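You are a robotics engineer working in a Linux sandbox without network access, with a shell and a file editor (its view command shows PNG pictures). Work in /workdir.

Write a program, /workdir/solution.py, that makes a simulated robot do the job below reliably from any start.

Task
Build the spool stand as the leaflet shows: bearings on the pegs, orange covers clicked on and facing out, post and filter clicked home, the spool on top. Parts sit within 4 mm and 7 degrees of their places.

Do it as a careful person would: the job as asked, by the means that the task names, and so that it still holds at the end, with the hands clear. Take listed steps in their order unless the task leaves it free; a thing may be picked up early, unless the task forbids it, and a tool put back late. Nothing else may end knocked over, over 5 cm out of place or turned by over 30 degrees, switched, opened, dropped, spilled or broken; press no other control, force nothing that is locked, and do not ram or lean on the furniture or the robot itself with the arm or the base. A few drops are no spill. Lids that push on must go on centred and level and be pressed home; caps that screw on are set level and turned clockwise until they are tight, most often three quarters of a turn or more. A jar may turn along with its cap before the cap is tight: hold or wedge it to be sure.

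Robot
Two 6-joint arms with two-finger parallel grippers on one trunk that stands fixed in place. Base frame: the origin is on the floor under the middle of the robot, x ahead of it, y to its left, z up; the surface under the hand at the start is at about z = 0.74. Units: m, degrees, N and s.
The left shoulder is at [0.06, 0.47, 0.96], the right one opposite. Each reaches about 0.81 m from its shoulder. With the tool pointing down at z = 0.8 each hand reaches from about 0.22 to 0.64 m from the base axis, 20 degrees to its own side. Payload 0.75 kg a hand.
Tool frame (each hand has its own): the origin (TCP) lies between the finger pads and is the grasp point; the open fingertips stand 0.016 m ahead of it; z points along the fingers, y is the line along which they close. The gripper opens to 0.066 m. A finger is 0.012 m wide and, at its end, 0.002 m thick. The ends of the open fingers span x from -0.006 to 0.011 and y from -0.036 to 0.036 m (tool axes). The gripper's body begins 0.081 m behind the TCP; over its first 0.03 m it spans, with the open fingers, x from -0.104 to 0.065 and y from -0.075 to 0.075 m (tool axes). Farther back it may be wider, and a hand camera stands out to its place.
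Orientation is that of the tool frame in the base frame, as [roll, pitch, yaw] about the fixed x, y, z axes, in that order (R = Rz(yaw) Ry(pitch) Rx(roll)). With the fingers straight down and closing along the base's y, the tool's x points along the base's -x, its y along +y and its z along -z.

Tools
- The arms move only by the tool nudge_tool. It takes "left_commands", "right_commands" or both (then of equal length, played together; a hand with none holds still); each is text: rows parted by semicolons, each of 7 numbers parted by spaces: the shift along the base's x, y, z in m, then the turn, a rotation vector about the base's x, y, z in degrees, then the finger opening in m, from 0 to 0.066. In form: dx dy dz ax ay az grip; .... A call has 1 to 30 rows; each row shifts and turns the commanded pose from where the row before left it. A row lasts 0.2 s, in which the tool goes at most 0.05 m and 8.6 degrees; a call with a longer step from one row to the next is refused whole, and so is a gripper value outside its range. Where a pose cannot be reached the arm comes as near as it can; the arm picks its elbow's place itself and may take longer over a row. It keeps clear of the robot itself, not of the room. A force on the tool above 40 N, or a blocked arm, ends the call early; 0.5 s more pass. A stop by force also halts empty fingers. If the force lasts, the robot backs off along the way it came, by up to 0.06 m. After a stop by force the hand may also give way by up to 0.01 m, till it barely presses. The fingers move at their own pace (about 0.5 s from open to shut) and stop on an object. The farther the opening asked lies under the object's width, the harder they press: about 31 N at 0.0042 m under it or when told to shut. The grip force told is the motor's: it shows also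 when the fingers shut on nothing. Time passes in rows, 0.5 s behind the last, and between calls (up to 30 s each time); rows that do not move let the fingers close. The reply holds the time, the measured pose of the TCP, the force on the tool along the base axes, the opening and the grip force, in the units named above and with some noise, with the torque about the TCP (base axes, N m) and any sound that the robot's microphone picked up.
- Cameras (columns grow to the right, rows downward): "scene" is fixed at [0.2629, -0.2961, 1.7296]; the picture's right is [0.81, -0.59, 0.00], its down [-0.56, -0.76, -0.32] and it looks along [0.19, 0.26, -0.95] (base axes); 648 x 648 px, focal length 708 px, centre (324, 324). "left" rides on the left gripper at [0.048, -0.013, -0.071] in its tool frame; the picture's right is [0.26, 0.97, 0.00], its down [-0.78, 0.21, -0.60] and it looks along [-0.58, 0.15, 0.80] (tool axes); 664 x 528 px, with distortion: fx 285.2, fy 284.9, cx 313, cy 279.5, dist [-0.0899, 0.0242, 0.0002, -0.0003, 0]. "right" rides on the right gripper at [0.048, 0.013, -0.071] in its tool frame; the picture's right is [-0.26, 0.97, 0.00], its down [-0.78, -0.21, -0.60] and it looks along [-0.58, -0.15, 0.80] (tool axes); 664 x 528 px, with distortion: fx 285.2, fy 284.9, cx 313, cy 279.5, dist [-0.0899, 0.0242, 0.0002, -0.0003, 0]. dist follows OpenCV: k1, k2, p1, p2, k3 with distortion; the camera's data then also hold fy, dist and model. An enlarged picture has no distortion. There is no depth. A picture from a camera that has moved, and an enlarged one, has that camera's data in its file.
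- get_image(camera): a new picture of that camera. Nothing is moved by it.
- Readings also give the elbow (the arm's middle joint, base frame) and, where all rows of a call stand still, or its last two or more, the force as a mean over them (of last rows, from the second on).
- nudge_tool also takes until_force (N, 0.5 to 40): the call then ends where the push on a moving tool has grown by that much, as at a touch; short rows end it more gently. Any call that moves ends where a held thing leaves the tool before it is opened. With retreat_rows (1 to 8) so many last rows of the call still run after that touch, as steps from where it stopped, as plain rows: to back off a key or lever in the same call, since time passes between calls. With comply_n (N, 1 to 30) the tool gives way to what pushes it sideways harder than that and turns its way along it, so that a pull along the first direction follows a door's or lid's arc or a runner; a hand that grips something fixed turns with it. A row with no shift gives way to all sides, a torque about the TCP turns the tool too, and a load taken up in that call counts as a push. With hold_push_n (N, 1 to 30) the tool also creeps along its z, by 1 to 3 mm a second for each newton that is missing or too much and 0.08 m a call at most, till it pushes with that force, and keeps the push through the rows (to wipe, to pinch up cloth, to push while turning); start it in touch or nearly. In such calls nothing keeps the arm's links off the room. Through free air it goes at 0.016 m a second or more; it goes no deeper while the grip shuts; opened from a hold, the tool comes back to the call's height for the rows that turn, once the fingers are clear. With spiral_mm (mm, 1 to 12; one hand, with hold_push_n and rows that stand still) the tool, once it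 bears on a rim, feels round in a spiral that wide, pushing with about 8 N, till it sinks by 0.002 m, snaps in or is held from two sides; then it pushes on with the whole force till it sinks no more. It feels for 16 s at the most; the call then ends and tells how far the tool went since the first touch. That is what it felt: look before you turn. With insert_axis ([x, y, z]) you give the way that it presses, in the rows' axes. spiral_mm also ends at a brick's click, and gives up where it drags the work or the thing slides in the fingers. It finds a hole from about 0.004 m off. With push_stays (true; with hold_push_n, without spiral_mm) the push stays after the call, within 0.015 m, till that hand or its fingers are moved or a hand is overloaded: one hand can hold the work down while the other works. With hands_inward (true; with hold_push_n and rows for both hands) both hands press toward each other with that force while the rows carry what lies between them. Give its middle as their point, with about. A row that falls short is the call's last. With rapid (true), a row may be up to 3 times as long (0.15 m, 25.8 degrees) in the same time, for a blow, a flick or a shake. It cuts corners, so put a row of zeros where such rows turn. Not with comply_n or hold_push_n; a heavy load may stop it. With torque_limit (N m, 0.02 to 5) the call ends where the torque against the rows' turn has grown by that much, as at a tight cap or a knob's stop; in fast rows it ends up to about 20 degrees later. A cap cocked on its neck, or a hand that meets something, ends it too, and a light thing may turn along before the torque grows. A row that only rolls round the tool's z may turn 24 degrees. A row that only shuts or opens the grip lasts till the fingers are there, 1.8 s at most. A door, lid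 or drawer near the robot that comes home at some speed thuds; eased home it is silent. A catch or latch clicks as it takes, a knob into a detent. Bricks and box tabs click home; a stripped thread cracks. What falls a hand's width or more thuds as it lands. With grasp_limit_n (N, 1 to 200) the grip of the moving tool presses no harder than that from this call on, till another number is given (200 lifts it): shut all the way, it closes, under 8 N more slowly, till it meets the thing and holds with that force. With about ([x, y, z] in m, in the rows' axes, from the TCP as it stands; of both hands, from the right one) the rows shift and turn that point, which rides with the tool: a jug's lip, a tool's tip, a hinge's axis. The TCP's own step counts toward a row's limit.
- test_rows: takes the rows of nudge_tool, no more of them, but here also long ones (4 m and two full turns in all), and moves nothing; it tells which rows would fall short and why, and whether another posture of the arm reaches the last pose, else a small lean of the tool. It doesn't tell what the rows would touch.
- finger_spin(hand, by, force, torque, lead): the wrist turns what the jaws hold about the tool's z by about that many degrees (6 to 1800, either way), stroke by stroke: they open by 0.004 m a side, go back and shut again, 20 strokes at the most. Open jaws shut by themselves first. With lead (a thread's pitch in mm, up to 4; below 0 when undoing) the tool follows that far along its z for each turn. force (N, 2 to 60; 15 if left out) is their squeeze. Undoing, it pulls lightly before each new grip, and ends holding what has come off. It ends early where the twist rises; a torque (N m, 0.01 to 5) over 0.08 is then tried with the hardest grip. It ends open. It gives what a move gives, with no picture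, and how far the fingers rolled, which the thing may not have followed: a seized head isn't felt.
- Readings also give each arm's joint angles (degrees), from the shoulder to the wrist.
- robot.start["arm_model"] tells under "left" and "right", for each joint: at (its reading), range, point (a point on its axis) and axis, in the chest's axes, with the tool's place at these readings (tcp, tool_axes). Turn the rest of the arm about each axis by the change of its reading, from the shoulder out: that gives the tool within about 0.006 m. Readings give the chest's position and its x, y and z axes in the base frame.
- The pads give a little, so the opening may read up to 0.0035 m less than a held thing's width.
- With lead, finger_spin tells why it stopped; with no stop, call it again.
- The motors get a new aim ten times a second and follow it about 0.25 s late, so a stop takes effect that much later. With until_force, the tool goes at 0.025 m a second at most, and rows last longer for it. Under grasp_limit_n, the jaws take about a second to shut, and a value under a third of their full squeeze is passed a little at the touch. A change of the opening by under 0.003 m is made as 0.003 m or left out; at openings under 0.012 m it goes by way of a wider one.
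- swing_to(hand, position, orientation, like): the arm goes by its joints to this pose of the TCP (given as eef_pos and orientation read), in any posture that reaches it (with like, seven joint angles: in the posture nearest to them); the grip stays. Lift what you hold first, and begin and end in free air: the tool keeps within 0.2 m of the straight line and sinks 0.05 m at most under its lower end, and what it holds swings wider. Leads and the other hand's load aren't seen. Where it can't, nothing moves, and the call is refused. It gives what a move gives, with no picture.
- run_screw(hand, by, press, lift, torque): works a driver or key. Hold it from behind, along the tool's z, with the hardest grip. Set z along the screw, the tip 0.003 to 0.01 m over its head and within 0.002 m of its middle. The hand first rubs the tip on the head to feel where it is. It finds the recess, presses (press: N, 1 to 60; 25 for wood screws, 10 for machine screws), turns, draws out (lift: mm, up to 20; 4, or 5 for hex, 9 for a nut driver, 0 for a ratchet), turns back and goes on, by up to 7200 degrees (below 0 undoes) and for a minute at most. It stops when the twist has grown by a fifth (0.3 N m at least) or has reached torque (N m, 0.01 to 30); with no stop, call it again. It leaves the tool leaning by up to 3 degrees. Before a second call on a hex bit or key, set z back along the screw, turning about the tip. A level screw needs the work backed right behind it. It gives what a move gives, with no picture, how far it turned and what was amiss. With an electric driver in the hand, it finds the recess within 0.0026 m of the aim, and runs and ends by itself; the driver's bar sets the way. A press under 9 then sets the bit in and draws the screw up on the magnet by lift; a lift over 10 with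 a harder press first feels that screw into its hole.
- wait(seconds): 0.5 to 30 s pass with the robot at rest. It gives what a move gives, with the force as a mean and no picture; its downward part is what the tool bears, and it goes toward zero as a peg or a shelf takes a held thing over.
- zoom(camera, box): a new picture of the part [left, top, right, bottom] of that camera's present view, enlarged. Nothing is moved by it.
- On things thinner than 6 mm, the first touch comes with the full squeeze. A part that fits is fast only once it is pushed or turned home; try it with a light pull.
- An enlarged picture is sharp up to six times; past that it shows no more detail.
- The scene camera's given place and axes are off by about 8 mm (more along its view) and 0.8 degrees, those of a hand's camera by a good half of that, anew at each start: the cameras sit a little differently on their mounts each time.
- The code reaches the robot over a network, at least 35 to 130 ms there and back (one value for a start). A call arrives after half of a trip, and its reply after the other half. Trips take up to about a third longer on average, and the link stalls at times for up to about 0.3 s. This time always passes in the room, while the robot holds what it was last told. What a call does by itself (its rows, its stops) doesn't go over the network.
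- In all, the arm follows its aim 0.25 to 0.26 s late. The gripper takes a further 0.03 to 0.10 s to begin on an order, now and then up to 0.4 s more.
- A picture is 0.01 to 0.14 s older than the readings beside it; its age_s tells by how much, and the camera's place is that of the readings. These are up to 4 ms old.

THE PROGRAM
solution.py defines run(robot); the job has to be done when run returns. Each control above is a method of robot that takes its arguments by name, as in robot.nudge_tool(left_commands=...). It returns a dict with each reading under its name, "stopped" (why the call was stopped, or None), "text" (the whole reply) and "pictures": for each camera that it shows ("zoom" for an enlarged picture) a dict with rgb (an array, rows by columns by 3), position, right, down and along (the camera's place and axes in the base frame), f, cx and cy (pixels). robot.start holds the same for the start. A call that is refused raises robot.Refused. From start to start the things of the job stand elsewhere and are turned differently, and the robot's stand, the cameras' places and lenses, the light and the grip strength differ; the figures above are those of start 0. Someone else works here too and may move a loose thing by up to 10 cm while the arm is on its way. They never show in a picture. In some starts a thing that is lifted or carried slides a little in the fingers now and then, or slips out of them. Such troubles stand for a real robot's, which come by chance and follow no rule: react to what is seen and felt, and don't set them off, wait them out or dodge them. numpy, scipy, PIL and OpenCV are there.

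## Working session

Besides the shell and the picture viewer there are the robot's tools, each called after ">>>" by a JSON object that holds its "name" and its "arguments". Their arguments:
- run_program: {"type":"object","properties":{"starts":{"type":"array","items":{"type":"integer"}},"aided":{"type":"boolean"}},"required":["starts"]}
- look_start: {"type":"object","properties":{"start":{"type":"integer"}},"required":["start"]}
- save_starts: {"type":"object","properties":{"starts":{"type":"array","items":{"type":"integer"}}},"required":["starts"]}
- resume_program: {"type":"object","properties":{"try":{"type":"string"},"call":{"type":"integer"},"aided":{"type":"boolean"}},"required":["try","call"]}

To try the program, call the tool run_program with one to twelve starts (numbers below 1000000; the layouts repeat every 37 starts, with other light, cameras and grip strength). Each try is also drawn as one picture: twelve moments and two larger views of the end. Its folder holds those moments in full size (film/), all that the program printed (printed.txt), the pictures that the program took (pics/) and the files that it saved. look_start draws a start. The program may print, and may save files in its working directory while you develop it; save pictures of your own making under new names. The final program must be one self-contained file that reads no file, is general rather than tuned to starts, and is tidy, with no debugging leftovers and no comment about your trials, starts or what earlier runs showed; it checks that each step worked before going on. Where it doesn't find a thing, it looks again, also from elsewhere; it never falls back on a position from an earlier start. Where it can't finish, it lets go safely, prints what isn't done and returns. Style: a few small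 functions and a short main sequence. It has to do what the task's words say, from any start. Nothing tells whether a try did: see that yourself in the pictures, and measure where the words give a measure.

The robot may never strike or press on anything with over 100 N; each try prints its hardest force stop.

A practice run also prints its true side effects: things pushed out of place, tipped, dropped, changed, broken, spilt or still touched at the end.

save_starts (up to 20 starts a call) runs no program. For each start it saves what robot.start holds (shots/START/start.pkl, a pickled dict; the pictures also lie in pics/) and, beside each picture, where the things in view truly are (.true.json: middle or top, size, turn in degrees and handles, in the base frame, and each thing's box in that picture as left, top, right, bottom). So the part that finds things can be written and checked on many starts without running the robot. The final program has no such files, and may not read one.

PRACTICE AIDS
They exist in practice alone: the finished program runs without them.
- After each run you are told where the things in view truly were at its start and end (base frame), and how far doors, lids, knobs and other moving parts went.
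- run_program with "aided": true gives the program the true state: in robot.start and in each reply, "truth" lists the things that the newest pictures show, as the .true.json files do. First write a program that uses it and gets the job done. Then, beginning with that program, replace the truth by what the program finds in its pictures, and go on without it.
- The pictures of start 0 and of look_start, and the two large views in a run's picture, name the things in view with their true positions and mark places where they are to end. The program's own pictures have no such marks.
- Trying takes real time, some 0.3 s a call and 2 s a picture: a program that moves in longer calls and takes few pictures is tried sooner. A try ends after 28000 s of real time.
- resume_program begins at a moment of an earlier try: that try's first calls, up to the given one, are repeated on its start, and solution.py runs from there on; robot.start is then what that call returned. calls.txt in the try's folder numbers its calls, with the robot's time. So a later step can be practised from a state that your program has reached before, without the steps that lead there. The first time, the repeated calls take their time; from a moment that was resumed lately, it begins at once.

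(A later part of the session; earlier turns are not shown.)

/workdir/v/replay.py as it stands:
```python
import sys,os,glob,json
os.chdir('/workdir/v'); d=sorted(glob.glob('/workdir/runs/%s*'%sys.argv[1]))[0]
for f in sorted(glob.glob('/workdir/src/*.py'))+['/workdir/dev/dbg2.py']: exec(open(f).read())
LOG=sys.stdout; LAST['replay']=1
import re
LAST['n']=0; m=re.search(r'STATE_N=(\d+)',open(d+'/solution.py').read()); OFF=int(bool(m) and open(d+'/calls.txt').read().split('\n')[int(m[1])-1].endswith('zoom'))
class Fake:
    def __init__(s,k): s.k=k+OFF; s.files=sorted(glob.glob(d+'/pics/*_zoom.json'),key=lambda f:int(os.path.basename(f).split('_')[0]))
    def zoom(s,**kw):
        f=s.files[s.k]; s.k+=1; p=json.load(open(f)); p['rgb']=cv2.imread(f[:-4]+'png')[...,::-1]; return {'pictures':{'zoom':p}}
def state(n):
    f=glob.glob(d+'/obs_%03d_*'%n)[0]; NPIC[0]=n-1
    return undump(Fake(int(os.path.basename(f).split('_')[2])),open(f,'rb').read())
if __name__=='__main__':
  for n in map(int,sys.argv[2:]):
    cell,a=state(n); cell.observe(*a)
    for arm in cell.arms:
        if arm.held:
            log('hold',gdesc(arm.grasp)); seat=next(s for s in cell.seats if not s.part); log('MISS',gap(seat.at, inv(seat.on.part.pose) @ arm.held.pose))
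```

```bash
cd /workdir && cat src/e_kin.py src/f_survey.py src/g_plan.py; cat dev/dbg2.py; cat mk.sh
```

```text
# -------------------------------------------------------------- kinematics

LIMITS = np.array([[-175, 175], [-100, 68], [27, 172], [-165, 165], [10, 118], [-165, 165]], float)
UPPER_ARM, ELBOW_BEND, FOREARM, HAND = 305.94, 11.31, 300.0, 199.8
WEIGHTS, GIVE = np.array([0, 0, 2.08, 0, -0.41, 0, 1]) / 1.745, np.array([0, 0.17, 0.2, 0.21, 0.03, 0])
TOOL = pose(HAND * X, np.c_[-Z, Y, X])


def shoulder(side):
    """The side is 1 for the right arm and -1 for the left."""
    return np.array([59.7, -470.0 * side, 960.2])


def links(side, q):
    """The poses of an arm's six links and of its tool."""
    steps = [pose(shoulder(side)) @ turn(side * q[0] * Z), turn(q[1] * Y), pose([60, 0, 300]) @ turn((q[2] - 90) * Y),
             turn(side * q[3] * X), pose(FOREARM * X) @ turn(q[4] * Y), turn(side * q[5] * X), TOOL]
    return list(itertools.accumulate(steps, np.matmul))


def forward(side, q):
    return links(side, q)[-1]


def backward(side, T):
    """The joint angles for a tool pose, with the elbow up; stretched out if it is too far."""
    wrist = T[:3, 3] - HAND * T[:3, 2] - shoulder(side)
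    d, a, b = norm(wrist), UPPER_ARM, FOREARM
    heading = np.degrees(np.arctan2(wrist[1], wrist[0]))
    rise, near, bend = np.degrees(np.arccos(np.clip(
        [wrist[2] / d, (a * a + d * d - b * b) / (2 * a * d), (a * a + b * b - d * d) / (2 * a * b)], -1, 1)))
    R = (turn(heading * Z) @ turn((rise - near - bend + 90) * Y))[:3, :3].T @ T[:3, :3] @ TOOL[:3, :3].T
    wrist = [side * np.arctan2(R[1, 0], -R[2, 0]), np.arccos(np.clip(R[0, 0], -1, 1)), side * np.arctan2(R[0, 1], R[0, 2])]
    return np.r_[side * heading, rise - near - ELBOW_BEND, 180 + ELBOW_BEND - bend, np.degrees(wrist)]


def sag(side, q):
    """How far the arm's weight pulls each joint from its aim."""
    heights = np.array([[link[2, 3] for link in links(side, q + step)] for step in np.eye(7, 6)]) @ WEIGHTS
    return GIVE * (heights[6] - heights[:6])


def strain(side, T):
    """A cost that grows as a tool pose takes the joints to their limits."""
    q = backward(side, T)
    slack = np.minimum(q - LIMITS[:, 0], LIMITS[:, 1] - q)
    return np.exp(-slack / 12).sum() + (q[3] / 150) ** 2 + (q[5] / 300) ** 2 if slack.min() > 0 else np.inf


# ------------------------------------------------------------------ survey

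ON_TABLE = [10, 10, 0.3, 0.1, 0.1, 8]
COUNTS = {BASE: 1, SPOOL: 1, RACK: 1, FRAME: 2, COVER: 2}


def landmarks(views):
    """The clear sightings in views that may be centimetres off, as (edges, thing, twin)."""
    seen = []
    for kind, count in COUNTS.items():
        found = [e for view in views for e in sightings(view, kind, patches(view, kind, kind.rests[:1], []), [20, 20, 20, 5, 5, 10])
                 if e.count > 0.6 * e.whole]
        things = []
        for e in sorted(found, key=lambda e: -support([e], e.body)):
            if support([e], e.body) < 0.75:
                break
            alike = [(norm(gap(thing.pose, e.body.pose @ twin) * [1, 1, 0, 0, 0, 1.5]), thing, twin)
                     for thing in things for twin in kind.twins]
            distance, thing, twin = min(alike, key=lambda a: a[0], default=(np.inf, None, None))
            if distance < 60:
                seen.append((e, thing, twin))
            elif len(things) < count:
                own = e.body.pose @ inv(kind.rests[0])
                yaw = np.degrees(np.arctan2(own[1, 1], own[0, 1])) - 90
                things.append(Body(kind, pose(e.body.pose[:3, 3] * [1, 1, 0]) @ turn(yaw * Z) @ kind.rests[0]))
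                seen.append((e, things[-1], SAME))
    return seen


def calibrate(arms, views, doubt):
    """Find how far each joint is from its reading: all views have to agree on what lies where on the table."""
    marks = []
    for e, thing, twin in landmarks(views):
        world, off, weight, _ = e.match(0.3)
        pixel, depth = e.view.project(world)
        pixel += (off * e.view.f / depth)[:, None] * e.normal
        marks.append((e, thing, apply(inv(twin), e.points), pixel, 8 * weight / e.count ** 0.5))
    things, usual = {thing: thing.pose for _, thing, *_ in marks}, np.array([arm.usual_offsets for arm in arms])
    spread = np.r_[doubt * np.tile([1.0, 0.8, 0.8, 2.5, 1.5, 2.5], 2), np.tile([1, 1, 1, 0.2, 0.2, 0.2], len(views)), np.full(3 * len(things), 100)]

    def misfit(x):
        offsets, shakes, slides = np.split(x * spread, [12, 12 + 6 * len(views)])
        for arm, offset in zip(arms, usual + offsets.reshape(2, 6)):
            arm.offsets = arm.usual_offsets = offset
        for view, shake in zip(views, shakes.reshape(-1, 6)):
            view.pose = moved(forward(view.arm.side, view.reading + view.arm.offsets) @ view.mount, shake)
        for (thing, start), (dx, dy, yaw) in zip(things.items(), slides.reshape(-1, 3)):
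            thing.pose = moved(start, [dx, dy, 0, 0, 0, yaw])
        return np.concatenate([x, *(((e.view.project(apply(thing.pose, points))[0] - pixel) * e.normal).sum(1) * weight
                                    for e, thing, points, pixel, weight in marks)])
    misfit(least_squares(misfit, np.zeros(len(spread)), loss='soft_l1', max_nfev=25).x)


def fit_all(views, body, others):
    """Fit a body on the table to all views, each of which may be a little off; gives the matched edges."""
    views = [copy.copy(view) for view in views]
    groups = [Group([view], pose(body.middle), [1, 1, 1, 0.3, 0.3, 0.3]) for view in views]
    return fit(views, [body], [Group([body], pose(body.middle), ON_TABLE), *groups], 4, others)


def confirm(views, body, others):
    """Fit a body on the table, and give the share of it that the views bear out."""
    edges = fit_all(views, body, others)
    return support(edges, body, 0.5 * max([e.whole for e in edges], default=1))


def plausible(edges, known):
    """Whether enough of a sighted thing is in view, and it isn't inside a known one."""
    return edges.count > 0.4 * edges.whole and clearance([edges.body], known, 0) > -2 - edges.body.shape.radius / 15


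def find(views, kind, rests, known):
    """The things of a kind that the views show, as (support, body), best first."""
    found = [(confirm(views, e.body, known), e.body) for view in views
             for e in sightings(view, kind, patches(view, kind, rests, known), ON_TABLE, known)
             if support([e], e.body) > 0.25 and plausible(e, known)]
    best = []
    for share, body in sorted(found, key=lambda f: -f[0]):
        if all(norm((body.middle - other.middle)[:2]) > 15 for _, other in best):
            best.append((share, body))
    return best


def recognise(close, views, body, known):
    """From an enlarged view of something that was found, and the others: how it lies, as (support, body)."""
    kind = body.shape
    places = resting(close, kind, kind.rests, close.project(body.middle)[0], kind.middle, known)
    seen = [e for e in sightings(close, kind, places, ON_TABLE, known, 3) if plausible(e, known)]
    fits = [fit_all([close, *views], e.body, known) for e in sorted(seen, key=lambda e: -merit([e]))[:3]]
    best = max(filter(None, fits), key=merit, default=None)
    return (support(best[:1], best[0].body), best[0].body) if best else (0.0, body)


# ---------------------------------------------------------------- planning

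class Trouble(Exception):
    """A step has not worked."""


def hand(T, opening):
    return [Body(fingers(round(opening)), T), Body(PALM, T)]


def backed(T, distance):
    return T @ pose(-distance * Z)


def bottom(bodies):
    return min(apply(body.pose, body.shape.corners)[:, 2].min() for body in bodies)


def room(bodies, obstacles, limit):
    """How far bodies stay from the table and the obstacles, at most the limit."""
    return clearance(bodies, obstacles, min(limit, bottom(bodies) - TABLE))


def hidden(part, eye, others):
    """The share of a part that other bodies hide from an eye."""
    points = apply(part.pose, part.shape.skin[::1 + len(part.shape.skin) // 60])
    return np.any([other.shape.hides(apply(inv(other.pose), eye), apply(inv(other.pose), points)) for other in others], 0).mean()


def crowding(free):
    return 6 * np.exp(-free / 1.5) if free > 1.0 else np.inf


def cheapest(options, extra_cost, count, slack=0.0):
    """The best few of (cost, option), with an extra cost that is only worked out where it can matter."""
    best = []
    for cost, option in sorted(options, key=lambda o: o[0])[:3000]:
        if cost + slack >= (best[-1][0] if len(best) == count else np.inf):
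            break
        cost += extra_cost(option)
        if cost < np.inf:
            best = sorted([*best, (cost, option)], key=lambda o: o[0])[:count]
    return best


def choose(ranked, purpose):
    """The first of some (cost, option)."""
    if not ranked or ranked[0][0] == np.inf:
        raise Trouble(f'there is no way to {purpose}')
    return ranked[0][1]


class Grasp:
    """A pose of the tool in a part's axes and the part's width there; closing may twist the part."""

    def __init__(self, tool, width, twist=0, plain=None):
        self.tool, self.width, self.twist, self.plain = tool, width, twist, tool if plain is None else plain
        self.original = self
        self.opening = 66 if twist else min(66, width + 12)

    def on(self, part):
        T = part.pose @ self.tool
        return turn(self.twist * Z, (T @ PADS)[:3, 3]) @ T

    def twin(self, twin):
        grasp = Grasp(twin @ self.tool, self.width, 0, twin @ self.plain)
        grasp.original = self
        return grasp

    def slipped(self, tool):
        return Grasp(tool, self.width, 0, self.plain)

    def squared(self):
        """The nearest tool pose at which both pads lie flat on the part."""
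        pads, axis = self.tool @ PADS, self.plain[:3, 1]
        z, at = pads[:3, 2], pads[:3, 3]
        return facing(z - axis * (z @ axis), axis, at - axis * ((at - self.plain[:3, 3]) @ axis)) @ inv(PADS)


@functools.cache
def grasps(kind):
    """All (cost, grasp) in which the hand touches a part with its fingertips alone."""
    found = {}
    for (point, axis, width), sign, swing, depth in itertools.product(kind.pinches, (1, -1), range(0, 360, 15), kind.depths):
        tool = pose(point) @ turn(swing * axis) @ facing(np.roll(axis, 1), sign * axis) @ pose([-3.6, 0, depth - 16])
        if clearance(hand(tool, width + 8), [Body(kind, SAME)], 4) > 3.3:
            edge_on = kind is BEARING and max(0, 3 - 6 * abs(unit(apply(tool, EYE))[2]))
            for grasp in map(Grasp(tool, width).twin, kind.twins):
                found[tuple((grasp.tool + 0.0123).round(1).flat)] = 1.5 / (depth + 1) + edge_on, grasp
    return list(found.values())


def posture(side, T):
    """A cost of a tool pose near the table, least with the fingers straight down and the joints at ease."""
    return (angle(T[:3, 2], -Z) / 45) ** 2 + strain(side, T) if T[2, 2] < -0.45 else np.inf


def access(side, T, opening, obstacles):
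    """The cost of bringing a hand to a pose along its fingers."""
    free = min(room(hand(backed(T, distance), opening), obstacles, 6) for distance in (0, 10, 30))
    return crowding(free) + 0.3 * strain(side, backed(T, 50))


def picks(side, part, choices, obstacles):
    """The best of the (cost, grasp) to pick a part up."""
    options = [(cost + posture(side, grasp.on(part)) + abs(twist) / 5, grasp)
               for cost, plain in choices if abs((part.pose @ plain.tool)[2, 1]) < 0.3
               for twist in (range(-30, 31, 15) if part.shape in (FRAME, COVER) else [0])
               for grasp in [Grasp(plain.tool, plain.width, twist)]]

    def extra_cost(grasp):
        T = grasp.on(part)
        closing = [Body(fingers(round(width)), T) for width in np.arange(grasp.width, grasp.opening, 8)]
        return (access(side, T, grasp.opening, obstacles) + crowding(clearance(hand(T, grasp.opening), [part], 6))
                + (np.inf if clearance(closing, obstacles, 1) < 0.5 else 0))
    return cheapest(options, extra_cost, 120, 0.5)


def drags(part, obstacles):
    """The best (cost, (side, tool pose, way)) to drag a part with the shut fingertips on top of it."""
    options = []
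    for (point, *_), side, lean, roll in itertools.product(part.shape.pinches, (1, -1), range(0, 51, 10), range(0, 360, 45)):
        spot = apply(part.pose, point)
        while part.shape.distance(apply(inv(part.pose), [spot]), 3) < 3:
            spot += Z
        outward = unit((spot - shoulder(side)) * [1, 1, 0])
        T = facing(np.tan(np.radians(lean)) * outward - Z, outward, spot) @ turn(roll * Z) @ pose([-3.6, 0, -16])
        cost = posture(side, T) if spot[2] < TABLE + 45 else np.inf
        options += [(cost + norm((spot + way)[:2] - [400, -250 * side]) / 20, (side, T, way)) for way in ring(70, 0, sides=12)]

    def extra_cost(option):
        side, T, way = option
        free = [clearance([Body(part.shape, step @ part.pose), *hand(step @ T, 0)], obstacles, 30)
                for share in (0.3, 0.6, 1) for step in [pose(share * way + 2 * Z)]]
        return access(side, backed(T, 4), 0, [part, *obstacles]) + crowding(min(free)) + (30 - free[-1]) / 5 + strain(side, pose(way) @ T)
    return cheapest(options, extra_cost, 1)


def placings(side, holds, seat, obstacles, count):
    """The best of the (cost, grasp) to put a part into its seat."""
    def extra_cost(grasp):
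        start, end = (seat.goal(out) @ grasp.tool for out in (seat.depth + 8, seat.stop))
        return (access(side, end, grasp.width + 6, obstacles) + 0.3 * strain(side, start)
                + crowding(room(hand(start, grasp.width) + hand(end, grasp.width), obstacles, 6)))
    return cheapest([(cost + posture(side, seat.goal() @ grasp.tool), grasp) for cost, grasp in holds], extra_cost, count, 0.3)


def meeting(kind, side, first, second, obstacles):
    """The cost and the part's pose for a hand-over from the arm on this side."""
    sharing = crowding(clearance(hand(first.tool, first.opening), hand(second.tool, second.opening), 9) - 2)
    if sharing == np.inf:
        return np.inf, None
    sharing += 4 * hidden(Body(kind, SAME), apply(backed(second.tool, 25), EYE), hand(first.tool, first.width))
    a, b = first.tool[:3, 2], second.tool[:3, 2]
    own = facing(a + b + 0.01 * first.tool[:3, 0], side * (a - b), (first.tool[:3, 3] + second.tool[:3, 3]) / 2)
    options = []
    for at, pitch, yaw in itertools.product([(400, 30, 890), (380, 0, 960)], range(-60, 61, 30), (-25, 0, 25)):
        P = pose(at) @ turn(yaw * Z) @ turn(pitch * Y) @ facing(-Z, Y) @ inv(own)
        options.append((strain(side, P @ first.tool) + strain(-side, P @ second.tool) + (pitch / 90) ** 2 + (at[2] - 890) / 100, P))
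    best = cheapest(options, lambda P: crowding(room(hand(P @ first.tool, 66) + hand(P @ second.tool, 66), obstacles, 30) - 20), 1)
    return (sharing + best[0][0] / 3, best[0][1]) if best else (np.inf, None)


def hand_over_cost(kind, side, holds, takes, obstacles, later=lambda grasp: 0.0):
    """The cost and the two grasps of the best hand-over between two lists of (cost, grasp)."""
    between = np.degrees(np.arccos(0.99999 * np.inner(*([grasp.tool[:3, 2] for _, grasp in them] for them in (holds, takes)))))
    costs = np.add.outer([cost for cost, _ in holds], [cost for cost, _ in takes]) + 2 + ((between - 130) / 60) ** 2
    options = [(costs[i, j], (holds[i][1], takes[j][1])) for i, j in zip(*np.nonzero(between > 80))]

    def extra_cost(pair):
        cost = meeting(kind, side, *pair, obstacles)[0]
        return cost + later(pair[1].original) if cost < np.inf else cost
    return (cheapest(options, extra_cost, 1, 0.7) or [(np.inf, (None, None))])[0]


def route(holds, choices, seat, obstacles):
    """From lists of (cost, grasp) for each side: the side and grasp that lead to a seat most easily.

    The third value is the grasp with which the other hand has to take over, or None.
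    """
    kind, found = seat.kind, [(np.inf, None)]
    holds = {side: own for side, own in holds.items() if own}
    for side, own in holds.items():
        alike = {grasp.twin(twin): (cost, grasp) for cost, grasp in own for twin in kind.twins}
        for cost, best in placings(side, [(cost, twin) for twin, (cost, _) in alike.items()], seat, obstacles, 1):
            found.append((cost, (side, alike[best][1], None)))
    if min(cost for cost, _ in found) < 5:
        return min(found, key=lambda o: o[0])
    last = {side: [(cost, grasp.twin(twin)) for cost, grasp in placings(side, choices, seat, obstacles, 10)
                   for twin in kind.twins] for side in (1, -1)}
    for side, own in holds.items():
        if last[-side]:
            cost, pair = hand_over_cost(kind, side, own[:40], last[-side], obstacles)
            found.append((cost, (side, *pair)))
    for side, own in holds.items():
        if last[side] and min(cost for cost, _ in found) > (least := last[side][0][0] + 2.5) + own[0][0] + 4:
            cost, pair = hand_over_cost(kind, side, own[:5], choices, obstacles, functools.cache(
                lambda grasp: hand_over_cost(kind, -side, [(0, grasp)], last[side], obstacles)[0] - least))
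            found.append((cost + least, (side, *pair)))
    return min(found, key=lambda o: o[0])


class Seat:
    """Where a kind of part belongs on another; it goes in against that one's z axis.

    Measured from home, the part first touches at depth, is surely in at bite, and is let go at stop.
    play is how far it may shift and turn in there.
    """

    def __init__(self, kind, on, at, depth=0, bite=0, stop=0, play=(0.2, 0.2, 2, 1, 1, 1)):
        self.kind, self.on, self.at = kind, on, at
        self.depth, self.bite, self.stop, self.play = depth, bite, stop, play
        self.part, self.done, self.tried, self.drags = None, False, [], 0

    def choices(self):
        """The (cost, grasp) for its part, dearer where they are like ones that have been tried in vain."""
        costs, choices = zip(*grasps(self.kind))
        tools = np.array([grasp.tool for grasp in choices])
        for grasp in self.tried:
            apart = np.min([norm((tools - twin @ grasp.tool) * [60, 60, 60, 1], axis=(1, 2)) for twin in self.kind.twins], 0)
            costs += np.exp(-apart / 40)
        return list(zip(costs, choices))

    def goal(self, out=0.0):
        return self.on.part.pose @ pose(out * Z) @ self.at

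    def miss(self, part):
        """How far a part stands out of this seat, and how far it is off to the side where it has to go in."""
        off = gap(self.at, inv(self.on.part.pose) @ part.pose)
        reach = {FRAME: 25, COVER: 40, POST: 8, FILTER: 6, SPOOL: 45}.get(self.kind, 0)
        return off[2], norm([*off[:2], reach * np.radians(off[5])])


def leaflet_steps(base):
    frames = [Seat(FRAME, base, facing(s * X, Z, (9.75 * s, 0, 49.5)), 18, 3, 0, (0.7, 0.7, 1, 2.5, 0.7, 1)) for s in (1, -1)]
    rollers = [seat for frame in frames for seat in [
        *(Seat(BEARING, frame, pose((x, 0, 10.5)), 13.5, 12.4, 10) for x in (-40, 40)), Seat(COVER, frame, pose(15.45 * Z), 5, 2.6, 1)]]
    post = Seat(POST, base, pose((0, -96.3, 15.4)), 14, 11)
    return [*frames, *rollers, post, Seat(FILTER, post, pose(58 * Z), 10.5, 7.5), Seat(SPOOL, base, facing(X, Z, (0, 0, 119.9)), 4, 2, 0, [2] * 6)]

# ---- development harness
import pickle, io, time, base64, traceback, sys
cv2.setNumThreads(1); np.set_printoptions(suppress=True, precision=1, linewidth=220)
LOG = open('log.txt', 'w'); T0 = time.process_time(); NPIC = [0]; G = globals(); LAST = {}
def log(*a): print('%4d %5.0f' % (LAST.get('n', 0), time.process_time() - T0), *a, file=LOG, flush=True)
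class Proxy:
    def __init__(s, r): s.r = r; s.start = r.start; s.Refused = r.Refused
    def __getattr__(s, k):
        def f(**kw):
            rep = getattr(s.r, k)(**kw); LAST['n'] = LAST.get('n', 0) + 1
            if k == 'zoom': LAST['zoom'] = LAST.get('zoom', 0) + 1
            if 'truth' in rep and k in ('zoom', 'get_image'): LAST['truth'] = rep['truth']
            if k not in ('zoom', 'get_image'):
                for l in rep['text'].split('\n'):
                    if 'joints allow' not in l and not l.startswith(('t:', 'stops so', 'left_', 'right_', 'chest', 'left joints', 'right joints', 'left joint', 'right joint')) and l.strip(): log('   >', l[:200])
            return rep
        return f
def overlay(view, edges):
    im = np.ascontiguousarray((np.clip(view.rgb * .62, 0, 1) ** .7 * 255).astype(np.uint8))
    for e in edges:
        if e.view is not view or not e.count: continue
        world, off, w, _ = e.match(0.3)
        for u, k in zip(view.project(world)[0], w):
            cv2.circle(im, tuple(int(round(a * 16)) for a in np.clip(u, -999, 9999)), 14, (255, 0, 255) if k > .4 else (0, 0, 255), -1, cv2.LINE_AA, 4)
    return im
def show(edges, groups, what):
    NPIC[0] += 1; name = 'f%03d' % NPIC[0]; views = list(dict.fromkeys(e.view for e in edges))[:2]
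    if views:
        ims = [overlay(v, edges) for v in views]; h = max(i.shape[0] for i in ims)
        cv2.imwrite(name + '.jpg', np.hstack([np.pad(i, ((0, h - len(i)), (0, 0), (0, 0))) for i in ims])[..., ::-1], [1, 88])
    log('  fit', name, what, ' '.join('%s %.2f' % (getattr(b.shape, 'name', 'fing')[:3], support(edges, b)) for b in dict.fromkeys(e.body for e in edges)),
        *['%s%s' % ('+'.join(getattr(m, 'arm', None) and m.arm.name[0].upper() or getattr(m.shape, 'name', 'f')[:3] for m in g.members[:1]), str(g.total).replace('  ', ' ')) for g in groups if abs(g.total).max() > .8])
_fit = fit
def fit(views, bodies, groups, reach, others=()):
    edges = _fit(views, bodies, groups, reach, others); caller = sys._getframe(1).f_code.co_name
    if caller in ('observe', 'learn_camera'): show(edges, groups, '')
    return edges
_observe = Cell.observe
def observe(cell, *a):
    if not LAST.get('replay'): dump((cell, a), 'obs_%03d_%d_%d.pkl' % (NPIC[0] + 1, LAST.get('zoom', 0), LAST['n']))
    r = _observe(cell, *a)
    if 'truth' in LAST: pickle.dump((LAST['truth'], [(e.side, e.reading, e.offsets, e.usual_offsets) for e in a[0]], cell.base.part.pose), open('true_%03d.pkl' % NPIC[0], 'wb'))
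    return r
Cell.observe = observe
MOVES = open('moves.txt', 'w'); _send = Arm.send
def send(s, aims, *a, **k):
    before = s.reading; r = _send(s, aims, *a, **k)
    print(s.side, int(bool(s.held) and s.held.shape is SPOOL), *np.r_[before, s.aim, s.reading, s.force].round(3), file=MOVES, flush=True); return r
Arm.send = send
def wrap(owner, name, after=None):
    f = getattr(owner, name) if owner else G[name]
    def g(*a, **k):
        r = f(*a, **k)
        after(r, *a)
        return r
    setattr(owner, name, g) if owner else G.__setitem__(name, g)
wrap(Arm, 'travel', lambda r, s, goal: log(' travel', s.name, goal[:3, 3], 'miss', gap(goal, s.pose), 'q', s.q.round()))
wrap(Arm, 'slide', lambda r, s, goal, *a: log(' slide', s.name, goal[:3, 3], 'miss', gap(goal, s.pose), 'F', s.force))
wrap(Arm, 'settle', lambda r, s, goal, tol, tries=8, spot=SAME, *a: log(' settle', s.name, r, 'miss', gap(goal, s.pose @ spot), 'F', s.force))
wrap(Arm, 'grip', lambda r, s, o: log(' grip', s.name, o, '%.1f' % s.width, 'F', s.force))
def gdesc(g): return 'None' if g is None else 'at %s z %s y %s w %.0f tw %s' % (g.tool[:3, 3], g.tool[:3, 2], g.tool[:3, 1], g.width, g.twist)
wrap(None, 'route', lambda r, h, c, seat, *a: log("route", seat.kind.name, '%.1f' % r[0], *([r[1][0], gdesc(r[1][1]), '=>', gdesc(r[1][2])] if r[1] else [])))
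wrap(None, 'check_hold', lambda r, arm: log('  hold', arm.name, gdesc(arm.grasp)))
wrap(None, 'calibrate', lambda r, arms, v, d: log('offsets', *[a.offsets for a in arms]))
wrap(None, 'gauge', lambda r, arm, seat, part, reach: log('MISS', gap(seat.at, inv(seat.on.part.pose) @ part.pose), 'tilt %.0f %.0f' % (angle(part.pose[:3, 2], Z), angle(seat.on.part.pose[:3, 2], Z))))
def idx(seat): return CELL[0].seats.index(seat)
CELL = []
wrap(None, 'fetch', lambda r, cell, seat: save(cell, 'held%d' % idx(seat)))
wrap(None, 'start_in', lambda r, arm, seat: save(arm.cell, 'in%d' % idx(seat)))
wrap(None, 'mount', lambda r, cell, seat: (log('DONE', idx(seat), seat.kind.name), save(cell, 'done%d' % idx(seat))))
def after_survey(r, cell, *a):
    log('SURVEY', *['%s%s' % (b.shape.name[:4], b.middle.round()) for b in cell.things if b not in cell.stand()[1:]]); save(cell, 'survey')
wrap(Cell, 'survey', after_survey)
wrap(None, 'find', lambda r, views, kind, rests, known: log('  find', kind.name, len(rests), *['%.2f%s' % (s, b.middle.round()) for s, b in r[:6]]))
wrap(None, 'set_down', lambda r, arm: log('SET DOWN', arm.name))
_calibrate = calibrate
def calibrate(arms, views, doubt):
    if not LAST.get('replay'): dump((arms[0].cell, [(v.arm.side, v.reading) for v in views]), 'sur_%d_%d.pkl' % (LAST['zoom'] - len(views), LAST['n']))
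    return _calibrate(arms, views, doubt)
MAXT = [99]
def _init(s, m):
    Exception.__init__(s, m); log('TROUBLE', m, '<', sys._getframe(1).f_code.co_name, '<', sys._getframe(2).f_code.co_name); tru(); MAXT[0] -= 1
    if MAXT[0] == 0: save(CELL[0], 'stop'); snap(CELL[0], None); raise RuntimeError('dev stop')
Trouble.__init__ = _init
_Cell = Cell.__init__
def _cell(s, robot):
    if STATE: s.__dict__.update(load(robot).__dict__); [setattr(a, 'cell', s) for a in s.arms]
    else: _Cell(s, robot)
    CELL.append(s)
Cell.__init__ = _cell
experiment = run
def tru(names=None):
    for t in LAST.get('truth', []):
        if names is None or any(n in t['name'] for n in names): log('   T', t['name'], np.array(t['centre']) * 1e3, t.get('yaw'), t.get('tilt'), t.get('foot_top_z'))
class Pk(pickle.Pickler):
    def persistent_id(s, o):
        if isinstance(o, Proxy): return 'ROBOT'
        if isinstance(o, (Shape, type)) or o is STAND: return next((k for k, v in G.items() if v is o), None)
def dump(what, name):
    b = io.BytesIO(); Pk(b).dump(what); open(name, 'wb').write(b.getvalue())
def save(cell, tag): dump(cell, 'state_%s_%d.pkl' % (tag, LAST['n']))
def undump(robot, data):
    class Up(pickle.Unpickler):
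        def persistent_load(s, k): return robot if k == 'ROBOT' else G[k]
    return Up(io.BytesIO(data)).load()
def load(robot):
    cell = undump(robot, base64.b64decode(STATE)); LAST['n'] = STATE_N
    if isinstance(cell, tuple): cell = cell[0]
    cell.__dict__.setdefault('snaps', 0)
    for a in cell.arms:
        if not hasattr(a, 'doubt'): a.doubt, a.usual_offsets, a.aim = 1., a.offsets, a.aim - a.sag - sag(a.side, a.q)
    for a, b in zip(cell.seats, leaflet_steps(cell.base)): a.__dict__.update({k: v for k, v in b.__dict__.items() if k not in ('on', 'part', 'done') and not (k in ('tried', 'drags') and k in a.__dict__)}, done=a.__dict__.get('done', bool(a.part)))
    return cell
def run(robot):
    robot = Proxy(robot)
    try: experiment(robot)
    except Exception as e: log('dev stop' if 'dev stop' in str(e) else traceback.format_exc()); print(repr(e))
def snap(cell, points, names=None):
    ims = [overlay(a.look(points), []) for a in cell.arms]; tru(names); h = max(i.shape[0] for i in ims)
    NPIC[0] += 1; log('  snap f%03d' % NPIC[0])
    cv2.imwrite('f%03d.jpg' % NPIC[0], np.hstack([np.pad(i, ((0, h - len(i)), (0, 0), (0, 0))) for i in ims])[..., ::-1], [1, 88])
wrap(Arm, 'bear_down', lambda r, s, goal, spot, force: log(' bear', force, 'miss', gap(goal, s.pose), 'F', s.force))

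wrap(None, 'recognise', lambda r, close, views, body, known: (log('  recognise', body.shape.name, body.middle.round(), '-> %.2f' % r[0], r[1].middle.round(), 'up', r[1].pose[2, :3], 'x', r[1].pose[:2, 0]), Edges(close, r[1], known).count and show([Edges(close, r[1], known).scan(1)], [], 'close')))
_drag = drag
def drag(cell, part): log('DRAG', part.middle); _drag(cell, part)
#!/bin/bash
# mk.sh experiment.py [state.pkl]
cd /workdir; cat src/*.py dev/dbg2.py dev/$1 > solution.py
if [ -n "$2" ]; then python3 - "$2" >> solution.py <<'EOP'
import sys,base64
print('\nSTATE=%r\nSTATE_N=%s'%(base64.b64encode(open(sys.argv[1],'rb').read()).decode(),sys.argv[1][:-4].split('_')[-1]))
EOP
else echo -e "\nSTATE=None" >> solution.py; fi
python3 -c "import ast;ast.parse(open('solution.py').read())"
```

```bash
cd /workdir && cp -r src old/src_h0 && cat lg.sh ov.sh && ls runs/043_start19 | grep -v -E '^(f|obs|true_)' && grep -n -E 'TROUBLE|DONE|SURVEY|offsets' runs/043_start19/log.txt | cut -c1-260
```

```text
#!/bin/bash
# lg.sh RUN[_startS] [from] [to] [all]: condensed log
f=$(ls -d /workdir/runs/$1*|head -1)/log.txt
if [ -n "$4" ]; then pat="joints allow\|stops so\|   T "; else pat="joints allow\|stops so\|settle\|  fit\|slide\|travel\|  hold\|   T \|  find"; fi
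grep -v "$pat" $f | awk -v a=${2:-0} -v b=${3:-99999} '($1+0>=a && $1+0<=b) || $1+0==0' | sed 's/  */ /g' | cut -c1-${W:-170}
#!/bin/bash
for d in /workdir/runs/$1_*; do echo "== ${d##*/} $(tail -n1 $d/printed.txt | cut -c1-80)"; grep -h "DONE\|TROUBLE\|dev stop\|Error\|SET DOWN\|thud" $d/log.txt | sed 's/  */ /g' | cut -c1-${W:-130} | awk '/DONE/{printf "%s:%s ",$4,$1;d=1;next}{if(d)print ""; d=0; print}'; echo; done
calls.txt
log.txt
moves.txt
pics
printed.txt
solution.py
state_done0_115.pkl
state_done1_188.pkl
state_done2_285.pkl
state_done3_373.pkl
state_done4_479.pkl
state_done5_567.pkl
state_done6_678.pkl
state_held0_79.pkl
state_held1_145.pkl
state_held2_227.pkl
state_held3_319.pkl
state_held4_427.pkl
state_held5_514.pkl
state_held6_605.pkl
state_held7_716.pkl
state_in0_111.pkl
state_in1_184.pkl
state_in2_253.pkl
state_in3_350.pkl
state_in4_463.pkl
state_in5_536.pkl
state_in6_641.pkl
state_in7_743.pkl
state_stop_983.pkl
state_survey_48.pkl
state_survey_783.pkl
state_survey_829.pkl
state_survey_859.pkl
state_survey_891.pkl
state_survey_923.pkl
state_survey_953.pkl
state_survey_983.pkl
sur_0_24.pkl
sur_268_777.pkl
sur_281_829.pkl
sur_299_859.pkl
sur_309_889.pkl
sur_320_921.pkl
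sur_331_953.pkl
sur_341_983.pkl
17:  24    17 offsets [-0.5 -0.  -0.4 -0.4  1.4 -1.9] [ 0.3 -0.2 -0.2  0.7 -2.1  1.9]
61:  48    59 SURVEY base[ 500. -163.  758.] choc[ 443. -325.  750.] spoo[ 443. -325.  817.] leaf[ 711. -115.  872.] rack[522. 112. 746.] fram[406. 141. 751.] fram[255. 283. 751.] cove[281. 115. 745.] cove[304. -95. 745.] filt[ 392. -457.  751.] bear[514.  33.
129: 115    71 DONE 0 frame
197: 188    88 DONE 1 frame
285: 285   116 DONE 2 bearing
366: 373   142 DONE 3 bearing
463: 479   182 DONE 4 cover
548: 567   217 DONE 5 bearing
636: 678   248 DONE 6 bearing
693: 747   264 TROUBLE the cover is not where it should be < gauge < g
730: 777   283 offsets [-0.9  0.  -0.3 -1.   1.4 -1.8] [ 0.3 -0.1 -0.2 -0.5 -2.   2.2]
746: 783   325 SURVEY base[ 505. -170.  760.] choc[ 443. -325.  750.] leaf[ 711. -115.  872.] rack[526. 105. 746.] cove[ 545. -195.  769.] filt[ 397. -466.  751.] hold[ 313. -199.  749.] post[ 313. -199.  779.]
748: 783   327 TROUBLE there is no way to pick up a cover < choose < drag
792: 829   363 offsets [-0.8 -0.  -0.4 -0.8  1.1 -2. ] [ 0.3 -0.1 -0.2 -0.1 -2.2  2.2]
794: 829   373 SURVEY base[ 503. -168.  760.] leaf[ 711. -115.  872.] rack[527. 109. 745.] cove[ 542. -193.  769.] filt[ 395. -462.  751.] hold[ 313. -199.  749.] post[ 313. -197.  779.] choc[ 446. -328.  750.] spoo[ 446. -328.  817.]
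796: 829   376 TROUBLE there is no way to pick up a cover < choose < drag
832: 859   395 offsets [-0.9  0.  -0.4 -0.8  1.1 -2. ] [ 0.3 -0.1 -0.1 -0.4 -2.   2.7]
833: 859   397 SURVEY base[ 504. -169.  760.] leaf[ 711. -115.  872.] rack[528. 115. 745.] cove[ 542. -194.  768.] filt[ 394. -467.  751.] hold[ 313. -199.  749.] post[ 314. -200.  779.] choc[ 446. -328.  750.] spoo[ 447. -331.  817.]
835: 859   399 TROUBLE there is no way to pick up a cover < choose < drag
871: 889   419 offsets [-0.9  0.  -0.4 -0.9  1.1 -2. ] [ 0.3 -0.1 -0.1 -0.4 -2.1  2.9]
876: 891   426 SURVEY base[ 503. -169.  760.] leaf[ 711. -115.  872.] rack[529. 117. 746.] filt[ 394. -467.  751.] hold[ 313. -199.  749.] post[ 314. -199.  779.] choc[ 446. -328.  750.] spoo[ 448. -332.  817.] cove[ 540. -198.  769.]
878: 891   428 TROUBLE there is no way to pick up a cover < choose < drag
915: 921   448 offsets [-1.   0.1 -0.3 -1.1  1.1 -2. ] [ 0.3 -0.1 -0.1 -0.6 -2.1  2.8]
921: 923   456 SURVEY base[ 504. -170.  760.] leaf[ 711. -115.  872.] rack[531. 118. 746.] filt[ 396. -467.  751.] hold[ 313. -199.  749.] post[ 315. -199.  779.] choc[ 448. -334.  750.] spoo[ 448. -334.  817.] cove[ 543. -199.  769.]
923: 923   458 TROUBLE there is no way to pick up a cover < choose < drag
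960: 953   482 offsets [-1.   0.1 -0.4 -1.   1.  -2.1] [ 0.3 -0.1 -0.1 -0.6 -2.   2.9]
961: 953   483 SURVEY base[ 505. -172.  760.] leaf[ 711. -115.  872.] rack[530. 116. 746.] filt[ 394. -468.  750.] hold[ 313. -199.  749.] post[ 315. -200.  779.] choc[ 448. -334.  750.] spoo[ 448. -332.  817.] cove[ 541. -198.  769.]
963: 953   485 TROUBLE there is no way to pick up a cover < choose < drag
999: 983   505 offsets [-1.   0.1 -0.4 -0.9  0.9 -2. ] [ 0.4 -0.1 -0.1 -0.7 -2.   3. ]
1000: 983   507 SURVEY base[ 506. -172.  760.] leaf[ 711. -115.  872.] rack[531. 115. 746.] filt[ 395. -469.  750.] hold[ 313. -199.  749.] post[ 315. -200.  778.] choc[ 448. -334.  750.] spoo[ 448. -332.  817.] cove[ 541. -196.  769.]
1002: 983   509 TROUBLE there is no way to pick up a cover < choose < drag
```

```bash
cd /workdir && cat v/sv.py v/t30.py v/ins.py v/t32.py
```

```text
# replay of a recorded survey: views(run, k)
exec(open('/workdir/v/replay.py').read().split("if __name__")[0])
def survey_views(k=0):
    f=sorted(glob.glob(d+'/sur_*'),key=lambda f:int(f.split('_')[-1][:-4]))[k]; fake=Fake(int(os.path.basename(f).split('_')[1]))
    cell,shots=undump(fake,open(f,'rb').read())
    views=[cell.arm(side).view(fake.zoom()['pictures']['zoom'],r) for side,r in shots]
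    return cell,views
exec(open('/workdir/v/sv.py').read())
cell,views=survey_views(); calibrate(cell.arms,views,1)
print([a.table_colour for a in cell.arms])
r=find(views,BASE,BASE.rests,[STAND]); b=r[0][1]; edges=fit_all(views,b,[])
print([round(support([e],b),2) for e in edges])
ims=[]
for v in [e.view for e in edges][2:7]:
    ims.append(np.vstack([overlay(v,edges),np.uint8(255*v.likeness('wood'))[...,None].repeat(3,2)]))
    p=v.project(apply(b.pose,[[45,40,15],[-45,40,15],[45,-60,15],[-45,-60,15],[100,0,0]]))[0].astype(int).clip(0,[663,527])
    print([v.soft[y,x].round(2).tolist() for x,y in p])
cv2.imwrite('a.png',cv2.resize(np.hstack(ims)[...,::-1],None,fx=.55,fy=.55))
import sys,glob,re,numpy as np
for d in sorted(sum([glob.glob('/workdir/runs/%s*'%r) for r in sys.argv[2:]],[])):
    s=[]; last=''
    for l in open(d+'/log.txt'):
        if 'MISS' in l:
            v=np.array(l.split('[')[1].split(']')[0].split(),float); s.append('%.1f(%.1f/%.0f/%s)'%(v[2],np.hypot(*v[:2]),np.hypot(*v[3:5]),l.split()[-1]))
        elif 'TROUBLE' in l: s.append('T')
        elif ' grip ' in l and s:
            if s[-1][-1]==')' and 'slide' in last and float(l.split()[4])>0 : s.append('['+' '.join(last.split('miss')[1].replace('[',' ').split()[:3])+']')
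            s.append('g%.0f'%float(l.split()[5]))
        elif 'DONE' in l:
            if l.split()[4]==sys.argv[1]:
                s=' '.join(s); print(d[-7:],l.split()[3],len(re.findall(r'\(',s)),'T' if 'T' in s else '',s[-145:])
            s=[]
        last=l
import sys,glob,re,numpy as np
rows=[]
for d in sorted(sum([glob.glob('/workdir/runs/%s*'%r) for r in sys.argv[1:]],[])):
    kind=None; tr=[]; n=0; first=None
    for l in open(d+'/log.txt'):
        w=l.split()
        if 'route' in l[:20]: kind=w[3]; tr=[]; n=0; first=None; cost=w[4]; side=w[5] if len(w)>5 else None
        elif ' travel' in l and kind: tr.append(l)
        elif 'MISS' in l and kind:
            if first is None:
                name='right' if side=='1' else 'left'; c=[t for t in tr if name in t]
                if not c: continue
                first=c[-1]
            n+=1
        elif ('TROUBLE' in l or ' grip ' in l or ' bear ' in l) and first:
            p=np.array(first.split('[')[1].split(']')[0].split(),float); q=np.array(first.split('[')[3].split(']')[0].split(),float)
            rows.append((kind,np.hypot(p[0]-60,p[1]+470*int(side)),q[4],n,'TROUBLE' in l,d[-11:],w[0],side,q)); kind=first=None
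for kind in ('frame','bearing','cover','post','filter','spool'):
    R=[r for r in rows if r[0]==kind]; print(kind,len(R))
    for a,b in ((0,450),(450,520),(520,580),(580,640),(640,900)):
        s=[r for r in R if a<=r[1]<b]
        if s: print('  r<%d'%b,len(s),'mean %.1f'%np.mean([r[3] for r in s]),' '.join('%d%s%s'%(r[3],'T' if r[4] else '','(q%d)'%r[2] if r[2]<35 else '') for r in sorted(s,key=lambda r:-r[3])[:14]))
```

```bash
cd /workdir && W=230 ./lg.sh 043_start19 712 784 all | grep -v "  find\|travel" | head -75; sed -n '693,706p' runs/043_start19/log.txt | cut -c1-150; sed -n '16,18p;61p' runs/043_start19/log.txt | cut -c1-400; tail -30 runs/043_start19/printed.txt
```

```text
 712 254 grip right 0 7.8 F [-4.2 -4.2 0.2]
 713 254 grip left 40 39.8 F [ 5.8 -4.4 0.9]
 714 254 slide left [413.1 79.7 918.6] miss [-0.2 0.4 -1.2 0.1 0.1 -0.1] F [ 2.7 -1.9 -5.9]
 716 254 fit f165 cov 0.91 cov[-1.3 0.1 0.1 -0.2 -0.9 -0.1]
 716 254 hold right at [-0.9 22.3 4.6] z [ 0.2 -1. 0. ] y [ 0. -0. -1.] w 9 tw 0
 716 254 route cover 1.0 1 at [-0.9 22.3 4.6] z [ 0.2 -1. 0. ] y [ 0. -0. -1.] w 9 tw 0 => None
 718 255 fit f166 bas 0.91 fra 0.65 fra 0.88 bea 0.63 bea 0.72 cov 0.90 bea 0.55 bea 0.51 cov 0.95 fra[0.5 0.4 1.1 2. 0.2 0.4] fra[-0.2 -0.1 1.1 2.3 -0.1 0.4] R[ 0.5 -0. 1.6 -0.2 -0.1 0.1]
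 720 255 slide right [ 542. -188.2 810.7] miss [-1.6 1.5 1.1 0.1 -0.1 0.1] F [3.8 1.1 5. ]
 721 256 fit f167 bas 0.92 fra 0.69 fra 0.73 bea 0.67 bea 0.50 cov 0.81 bea 0.41 bea 0.53 fra[ 0. 0.7 1.5 2. -0.2 -0.1] fra[-0.2 0.3 0.9 2. 0. 0.1] L[-0.7 -3.8 -0. 0.3 -0.3 0.1]
 723 257 fit f168 bas 0.96 fra 0.67 fra 0.82 bea 0.55 bea 0.42 cov 0.89 bea 0.58 cov 0.96 bea 0.69 fin 0.83 fra[ 0.4 0.3 1.3 2.4 -0.1 -0.2] fra[-0.4 0.2 1. 2.6 -0. 0.1]
 723 257 MISS [ 1.8 -0. 9.3 -0.3 -0.2 1. ] tilt 92 93
 729 257 settle right False miss [ 0.8 0.1 -0.1 0.8 0. 0. ] F [3. 1.7 1.3]
 731 258 fit f169 bas 0.94 fra 0.69 fra 0.79 bea 0.63 bea 0.43 cov 0.90 bea 0.62 cov 0.95 bea 0.67 fin 0.71 fra[ 0.4 0.3 1.3 2.4 -0.1 0. ] fra[-0.3 0.4 1.1 2.4 -0.1 -0.2]
 731 258 MISS [0.1 0.2 5.9 0.1 0.1 0.8] tilt 93 92
 733 258 settle right False miss [-0.3 0.6 0.1 0.8 0.8 -0. ] F [1.8 0.8 0.5]
 735 260 fit f170 bas 0.96 fra 0.70 fra 0.80 bea 0.71 cov 0.89 bea 0.62 cov 0.85 bea 0.41 bea 0.73 fin 0.80 fra[ 0.4 0.3 1.3 2.4 -0.1 -0. ] fra[-0.3 0.3 0.9 1.9 0. -0.1] cov[-0.1 -0.3 0.2 2.9 0.1 -0.6]
 735 260 MISS [ 0.4 -0.2 4.4 -2. -0.1 0.7] tilt 90 92
 737 260 settle right False miss [ 0.5 -0.8 0.2 0.8 -1.3 -0.4] F [8.3 3.9 0.3]
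 739 261 fit f171 bas 0.97 fra 0.70 fra 0.77 bea 0.61 bea 0.47 cov 0.91 bea 0.61 cov 0.84 bea 0.73 fin 0.80 fra[ 0.3 0.4 1.3 2.4 -0.1 -0.1] fra[-0.5 0.7 1.3 2.5 -0. 0.6] cov[-0. -0.2 -0. 3.3 0. -0.7]
 739 261 MISS [-0.2 -0.1 2.3 -2.3 -0.3 0.2] tilt 90 93
 741 261 settle right False miss [ 1.2 -1.1 0.1 0.5 -1.5 -0.5] F [ 7.8 3.4 -0.1]
 743 263 fit f172 bas 0.95 fra 0.72 fra 0.76 bea 0.61 bea 0.50 cov 0.90 bea 0.61 cov 0.87 bea 0.67 fin 0.85 bas[ 1.2 0.5 -0. -0. -0. -0.4] fra[ 0.4 0.3 1.3 2.4 -0.1 -0.1] fra[-0.8 1.1 1.4 2.6 -0. 0.8] cov[-0.3 -0.2 0. 3.4 0.1 -0.7
 743 263 MISS [ 0. -0. 2.1 -1.8 -0.1 0.2] tilt 91 93
 744 263 grip right 22 21.8 F [ 1.9 0.2 -3. ]
 745 263 slide right [ 532.9 -201.6 856.3] miss [-2.1 -0.2 -0.4 -0. 0.5 0.1] F [-1.1 0. -6.5]
 747 264 fit f173 bas 0.94 fra 0.68 fra 0.85 bea 0.67 bea 0.69 cov 0.94 bea 0.73 bea 0.77 cov 0.17 fin 0.67 fra[ 0.3 0.4 1.2 2.4 -0.1 0.1] fra[-0.2 0.3 1.3 2.1 -0. -0. ] cov[-0. 0. -0.2 1.2 -2.1 0.1]
 747 264 TROUBLE the cover is not where it should be < gauge < g
 748 264 grip left 66 65.8 F [-11.4 7.1 3.8]
 749 264 grip left 66 65.8 F [-11.5 7.4 3. ]
 750 264 slide left [529.7 71.1 982.7] miss [ 1.1 0.2 -3.9 0.3 0.2 -0.1] F [13. -7.6 -6.3]
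 751 264 grip right 22 21.8 F [ 2.3 1.3 -6.4]
 752 264 grip right 22 21.8 F [ 1.8 0.5 -6.5]
 753 264 slide right [ 534.9 -213.2 899.2] miss [-1.2 -1.2 -1.7 0. -0. -0. ] F [-0.4 0.5 -7.8]
 777 283 offsets [-0.9 0. -0.3 -1. 1.4 -1.8] [ 0.3 -0.1 -0.2 -0.5 -2. 2.2]
 777 295 find base 1 0.42[ 505. -170. 760.] 0.35[ 498. -194. 758.] 0.31[ 514. -198. 758.] 0.28[ 675. -250. 759.] 0.25[ 664. -275. 758.] 0.23[ 672. -177. 759.]
 777 299 find spool 1 0.39[ 449. -329. 817.] 0.21[ 452. -357. 817.] 0.14[ 445. -307. 817.] 0.11[ 418. -324. 817.] 0.09[ 479. -361. 817.]
 777 302 find cover 1 0.30[ 554. -220. 760.] 0.15[ 222. -704. 744.] 0.15[ 548. -244. 760.]
 779 304 recognise cover [ 554. -220. 760.] -> 0.92 [ 545. -195. 769.] up [-0. 1. 0.] x [-0.1 1. ]
 779 304 fit f174 close cov 0.01
 779 305 find filter 1 0.53[ 397. -466. 751.]
 781 307 recognise filter [ 397. -466. 751.] -> 0.85 [ 397. -466. 751.] up [-1. 0. 0.] x [-0. 0.]
 781 307 fit f175 close fil 0.29
 781 314 find post in its holder 1 0.56[ 313. -199. 777.] 0.39[ 310. -214. 777.] 0.13[ 424. -143. 777.] 0.13[ 512. -676. 777.]
 783 315 recognise post in its holder [ 313. -199. 777.] -> 0.89 [ 313. -199. 777.] up [-0. -0. 1.] x [0.1 1. ]
 783 315 fit f176 close pos 0.54
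 783 325 find spool 3 0.39[ 449. -329. 817.] 0.21[ 452. -357. 817.] 0.14[ 445. -307. 817.] 0.12[ 416. -333. 810.] 0.09[ 470. -386. 763.] 0.09[ 479. -361. 817.]
 783 325 SURVEY base[ 505. -170. 760.] choc[ 443. -325. 750.] leaf[ 711. -115. 872.] rack[526. 105. 746.] cove[ 545. -195. 769.] filt[ 397. -466. 751.] hold[ 313. -199. 749.] post[ 313. -199. 779.]
 783 327 DRAG [ 545.5 -195.4 768.9]
 783 327 TROUBLE there is no way to pick up a cover < choose < drag
 784 327 grip left 66 65.8 F [ 1.7 -1.5 -5.9]
 747   264 TROUBLE the cover is not where it should be < gauge < g
 747   264    T stand base [ 493. -169.  756.] 178.0 0 [0.74, 0.773]
 747   264    T roller frame [ 471. -191.  779.] -92.0 93 [0.754, 0.803]
 747   264    T ball bearing [ 471. -151.  789.] -95.0 89 [0.773, 0.804]
 747   264    T ball bearing [ 468. -231.  789.] 95.0 89 [0.776, 0.802]
 747   264    T roller frame [ 513. -192.  779.] 88.0 93 [0.754, 0.803]
 747   264    T ball bearing [ 513. -232.  789.] -87.0 91 [0.773, 0.804]
 747   264    T ball bearing [ 515. -152.  789.] -91.0 88 [0.773, 0.804]
 747   264    T small spool [ 436. -328.  817.] -4.0 90 [0.747, 0.887]
 747   264    T frame cover [ 529. -194.  769.] -87.0 90 [0.755, 0.783]
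 747   264    T frame cover [ 461. -191.  788.] 88.0 93 [0.774, 0.803]
 747   264    T guide post [ 305. -195.  780.] -95.0 0 [0.745, 0.814]
 747   264    T dust filter [ 384. -460.  751.] 125.0 90 [0.74, 0.762]
 747   264    T spool chock [ 436. -328.  750.] -94.0 0 [0.74, 0.76]
  24     2  travel right [ 290. -400. 1040.] miss [ 0.5  0.3 -0.4 -0.1  0.5  0.1] q [ 18. -24. 118.  -1.  84.  18.]
  24    17 offsets [-0.5 -0.  -0.4 -0.4  1.4 -1.9] [ 0.3 -0.2 -0.2  0.7 -2.1  1.9]
  24    25   find base 1 0.76[ 500. -163.  758.] 0.23[ 649. -268.  759.] 0.19[489. -17. 759.] 0.15[ 614. -274.  759.]
  48    59 SURVEY base[ 500. -163.  758.] choc[ 443. -325.  750.] spoo[ 443. -325.  817.] leaf[ 711. -115.  872.] rack[522. 112. 746.] fram[406. 141. 751.] fram[255. 283. 751.] cove[281. 115. 745.] cove[304. -95. 745.] filt[ 392. -457.  751.] bear[514.  33. 756.] bear[525. 138. 756.] bear[530. 191. 756.] bear[519.  85. 756.] hold[ 310. -192.  750.] post[ 310. -192.  780.]
Trying again: the cover is not where it should be.
Trying again: there is no way to pick up a cover.
Trying again: there is no way to pick up a cover.
Trying again: there is no way to pick up a cover.
Trying again: there is no way to pick up a cover.
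Trying again: there is no way to pick up a cover.
Trying again: there is no way to pick up a cover.
RuntimeError('dev stop')
```

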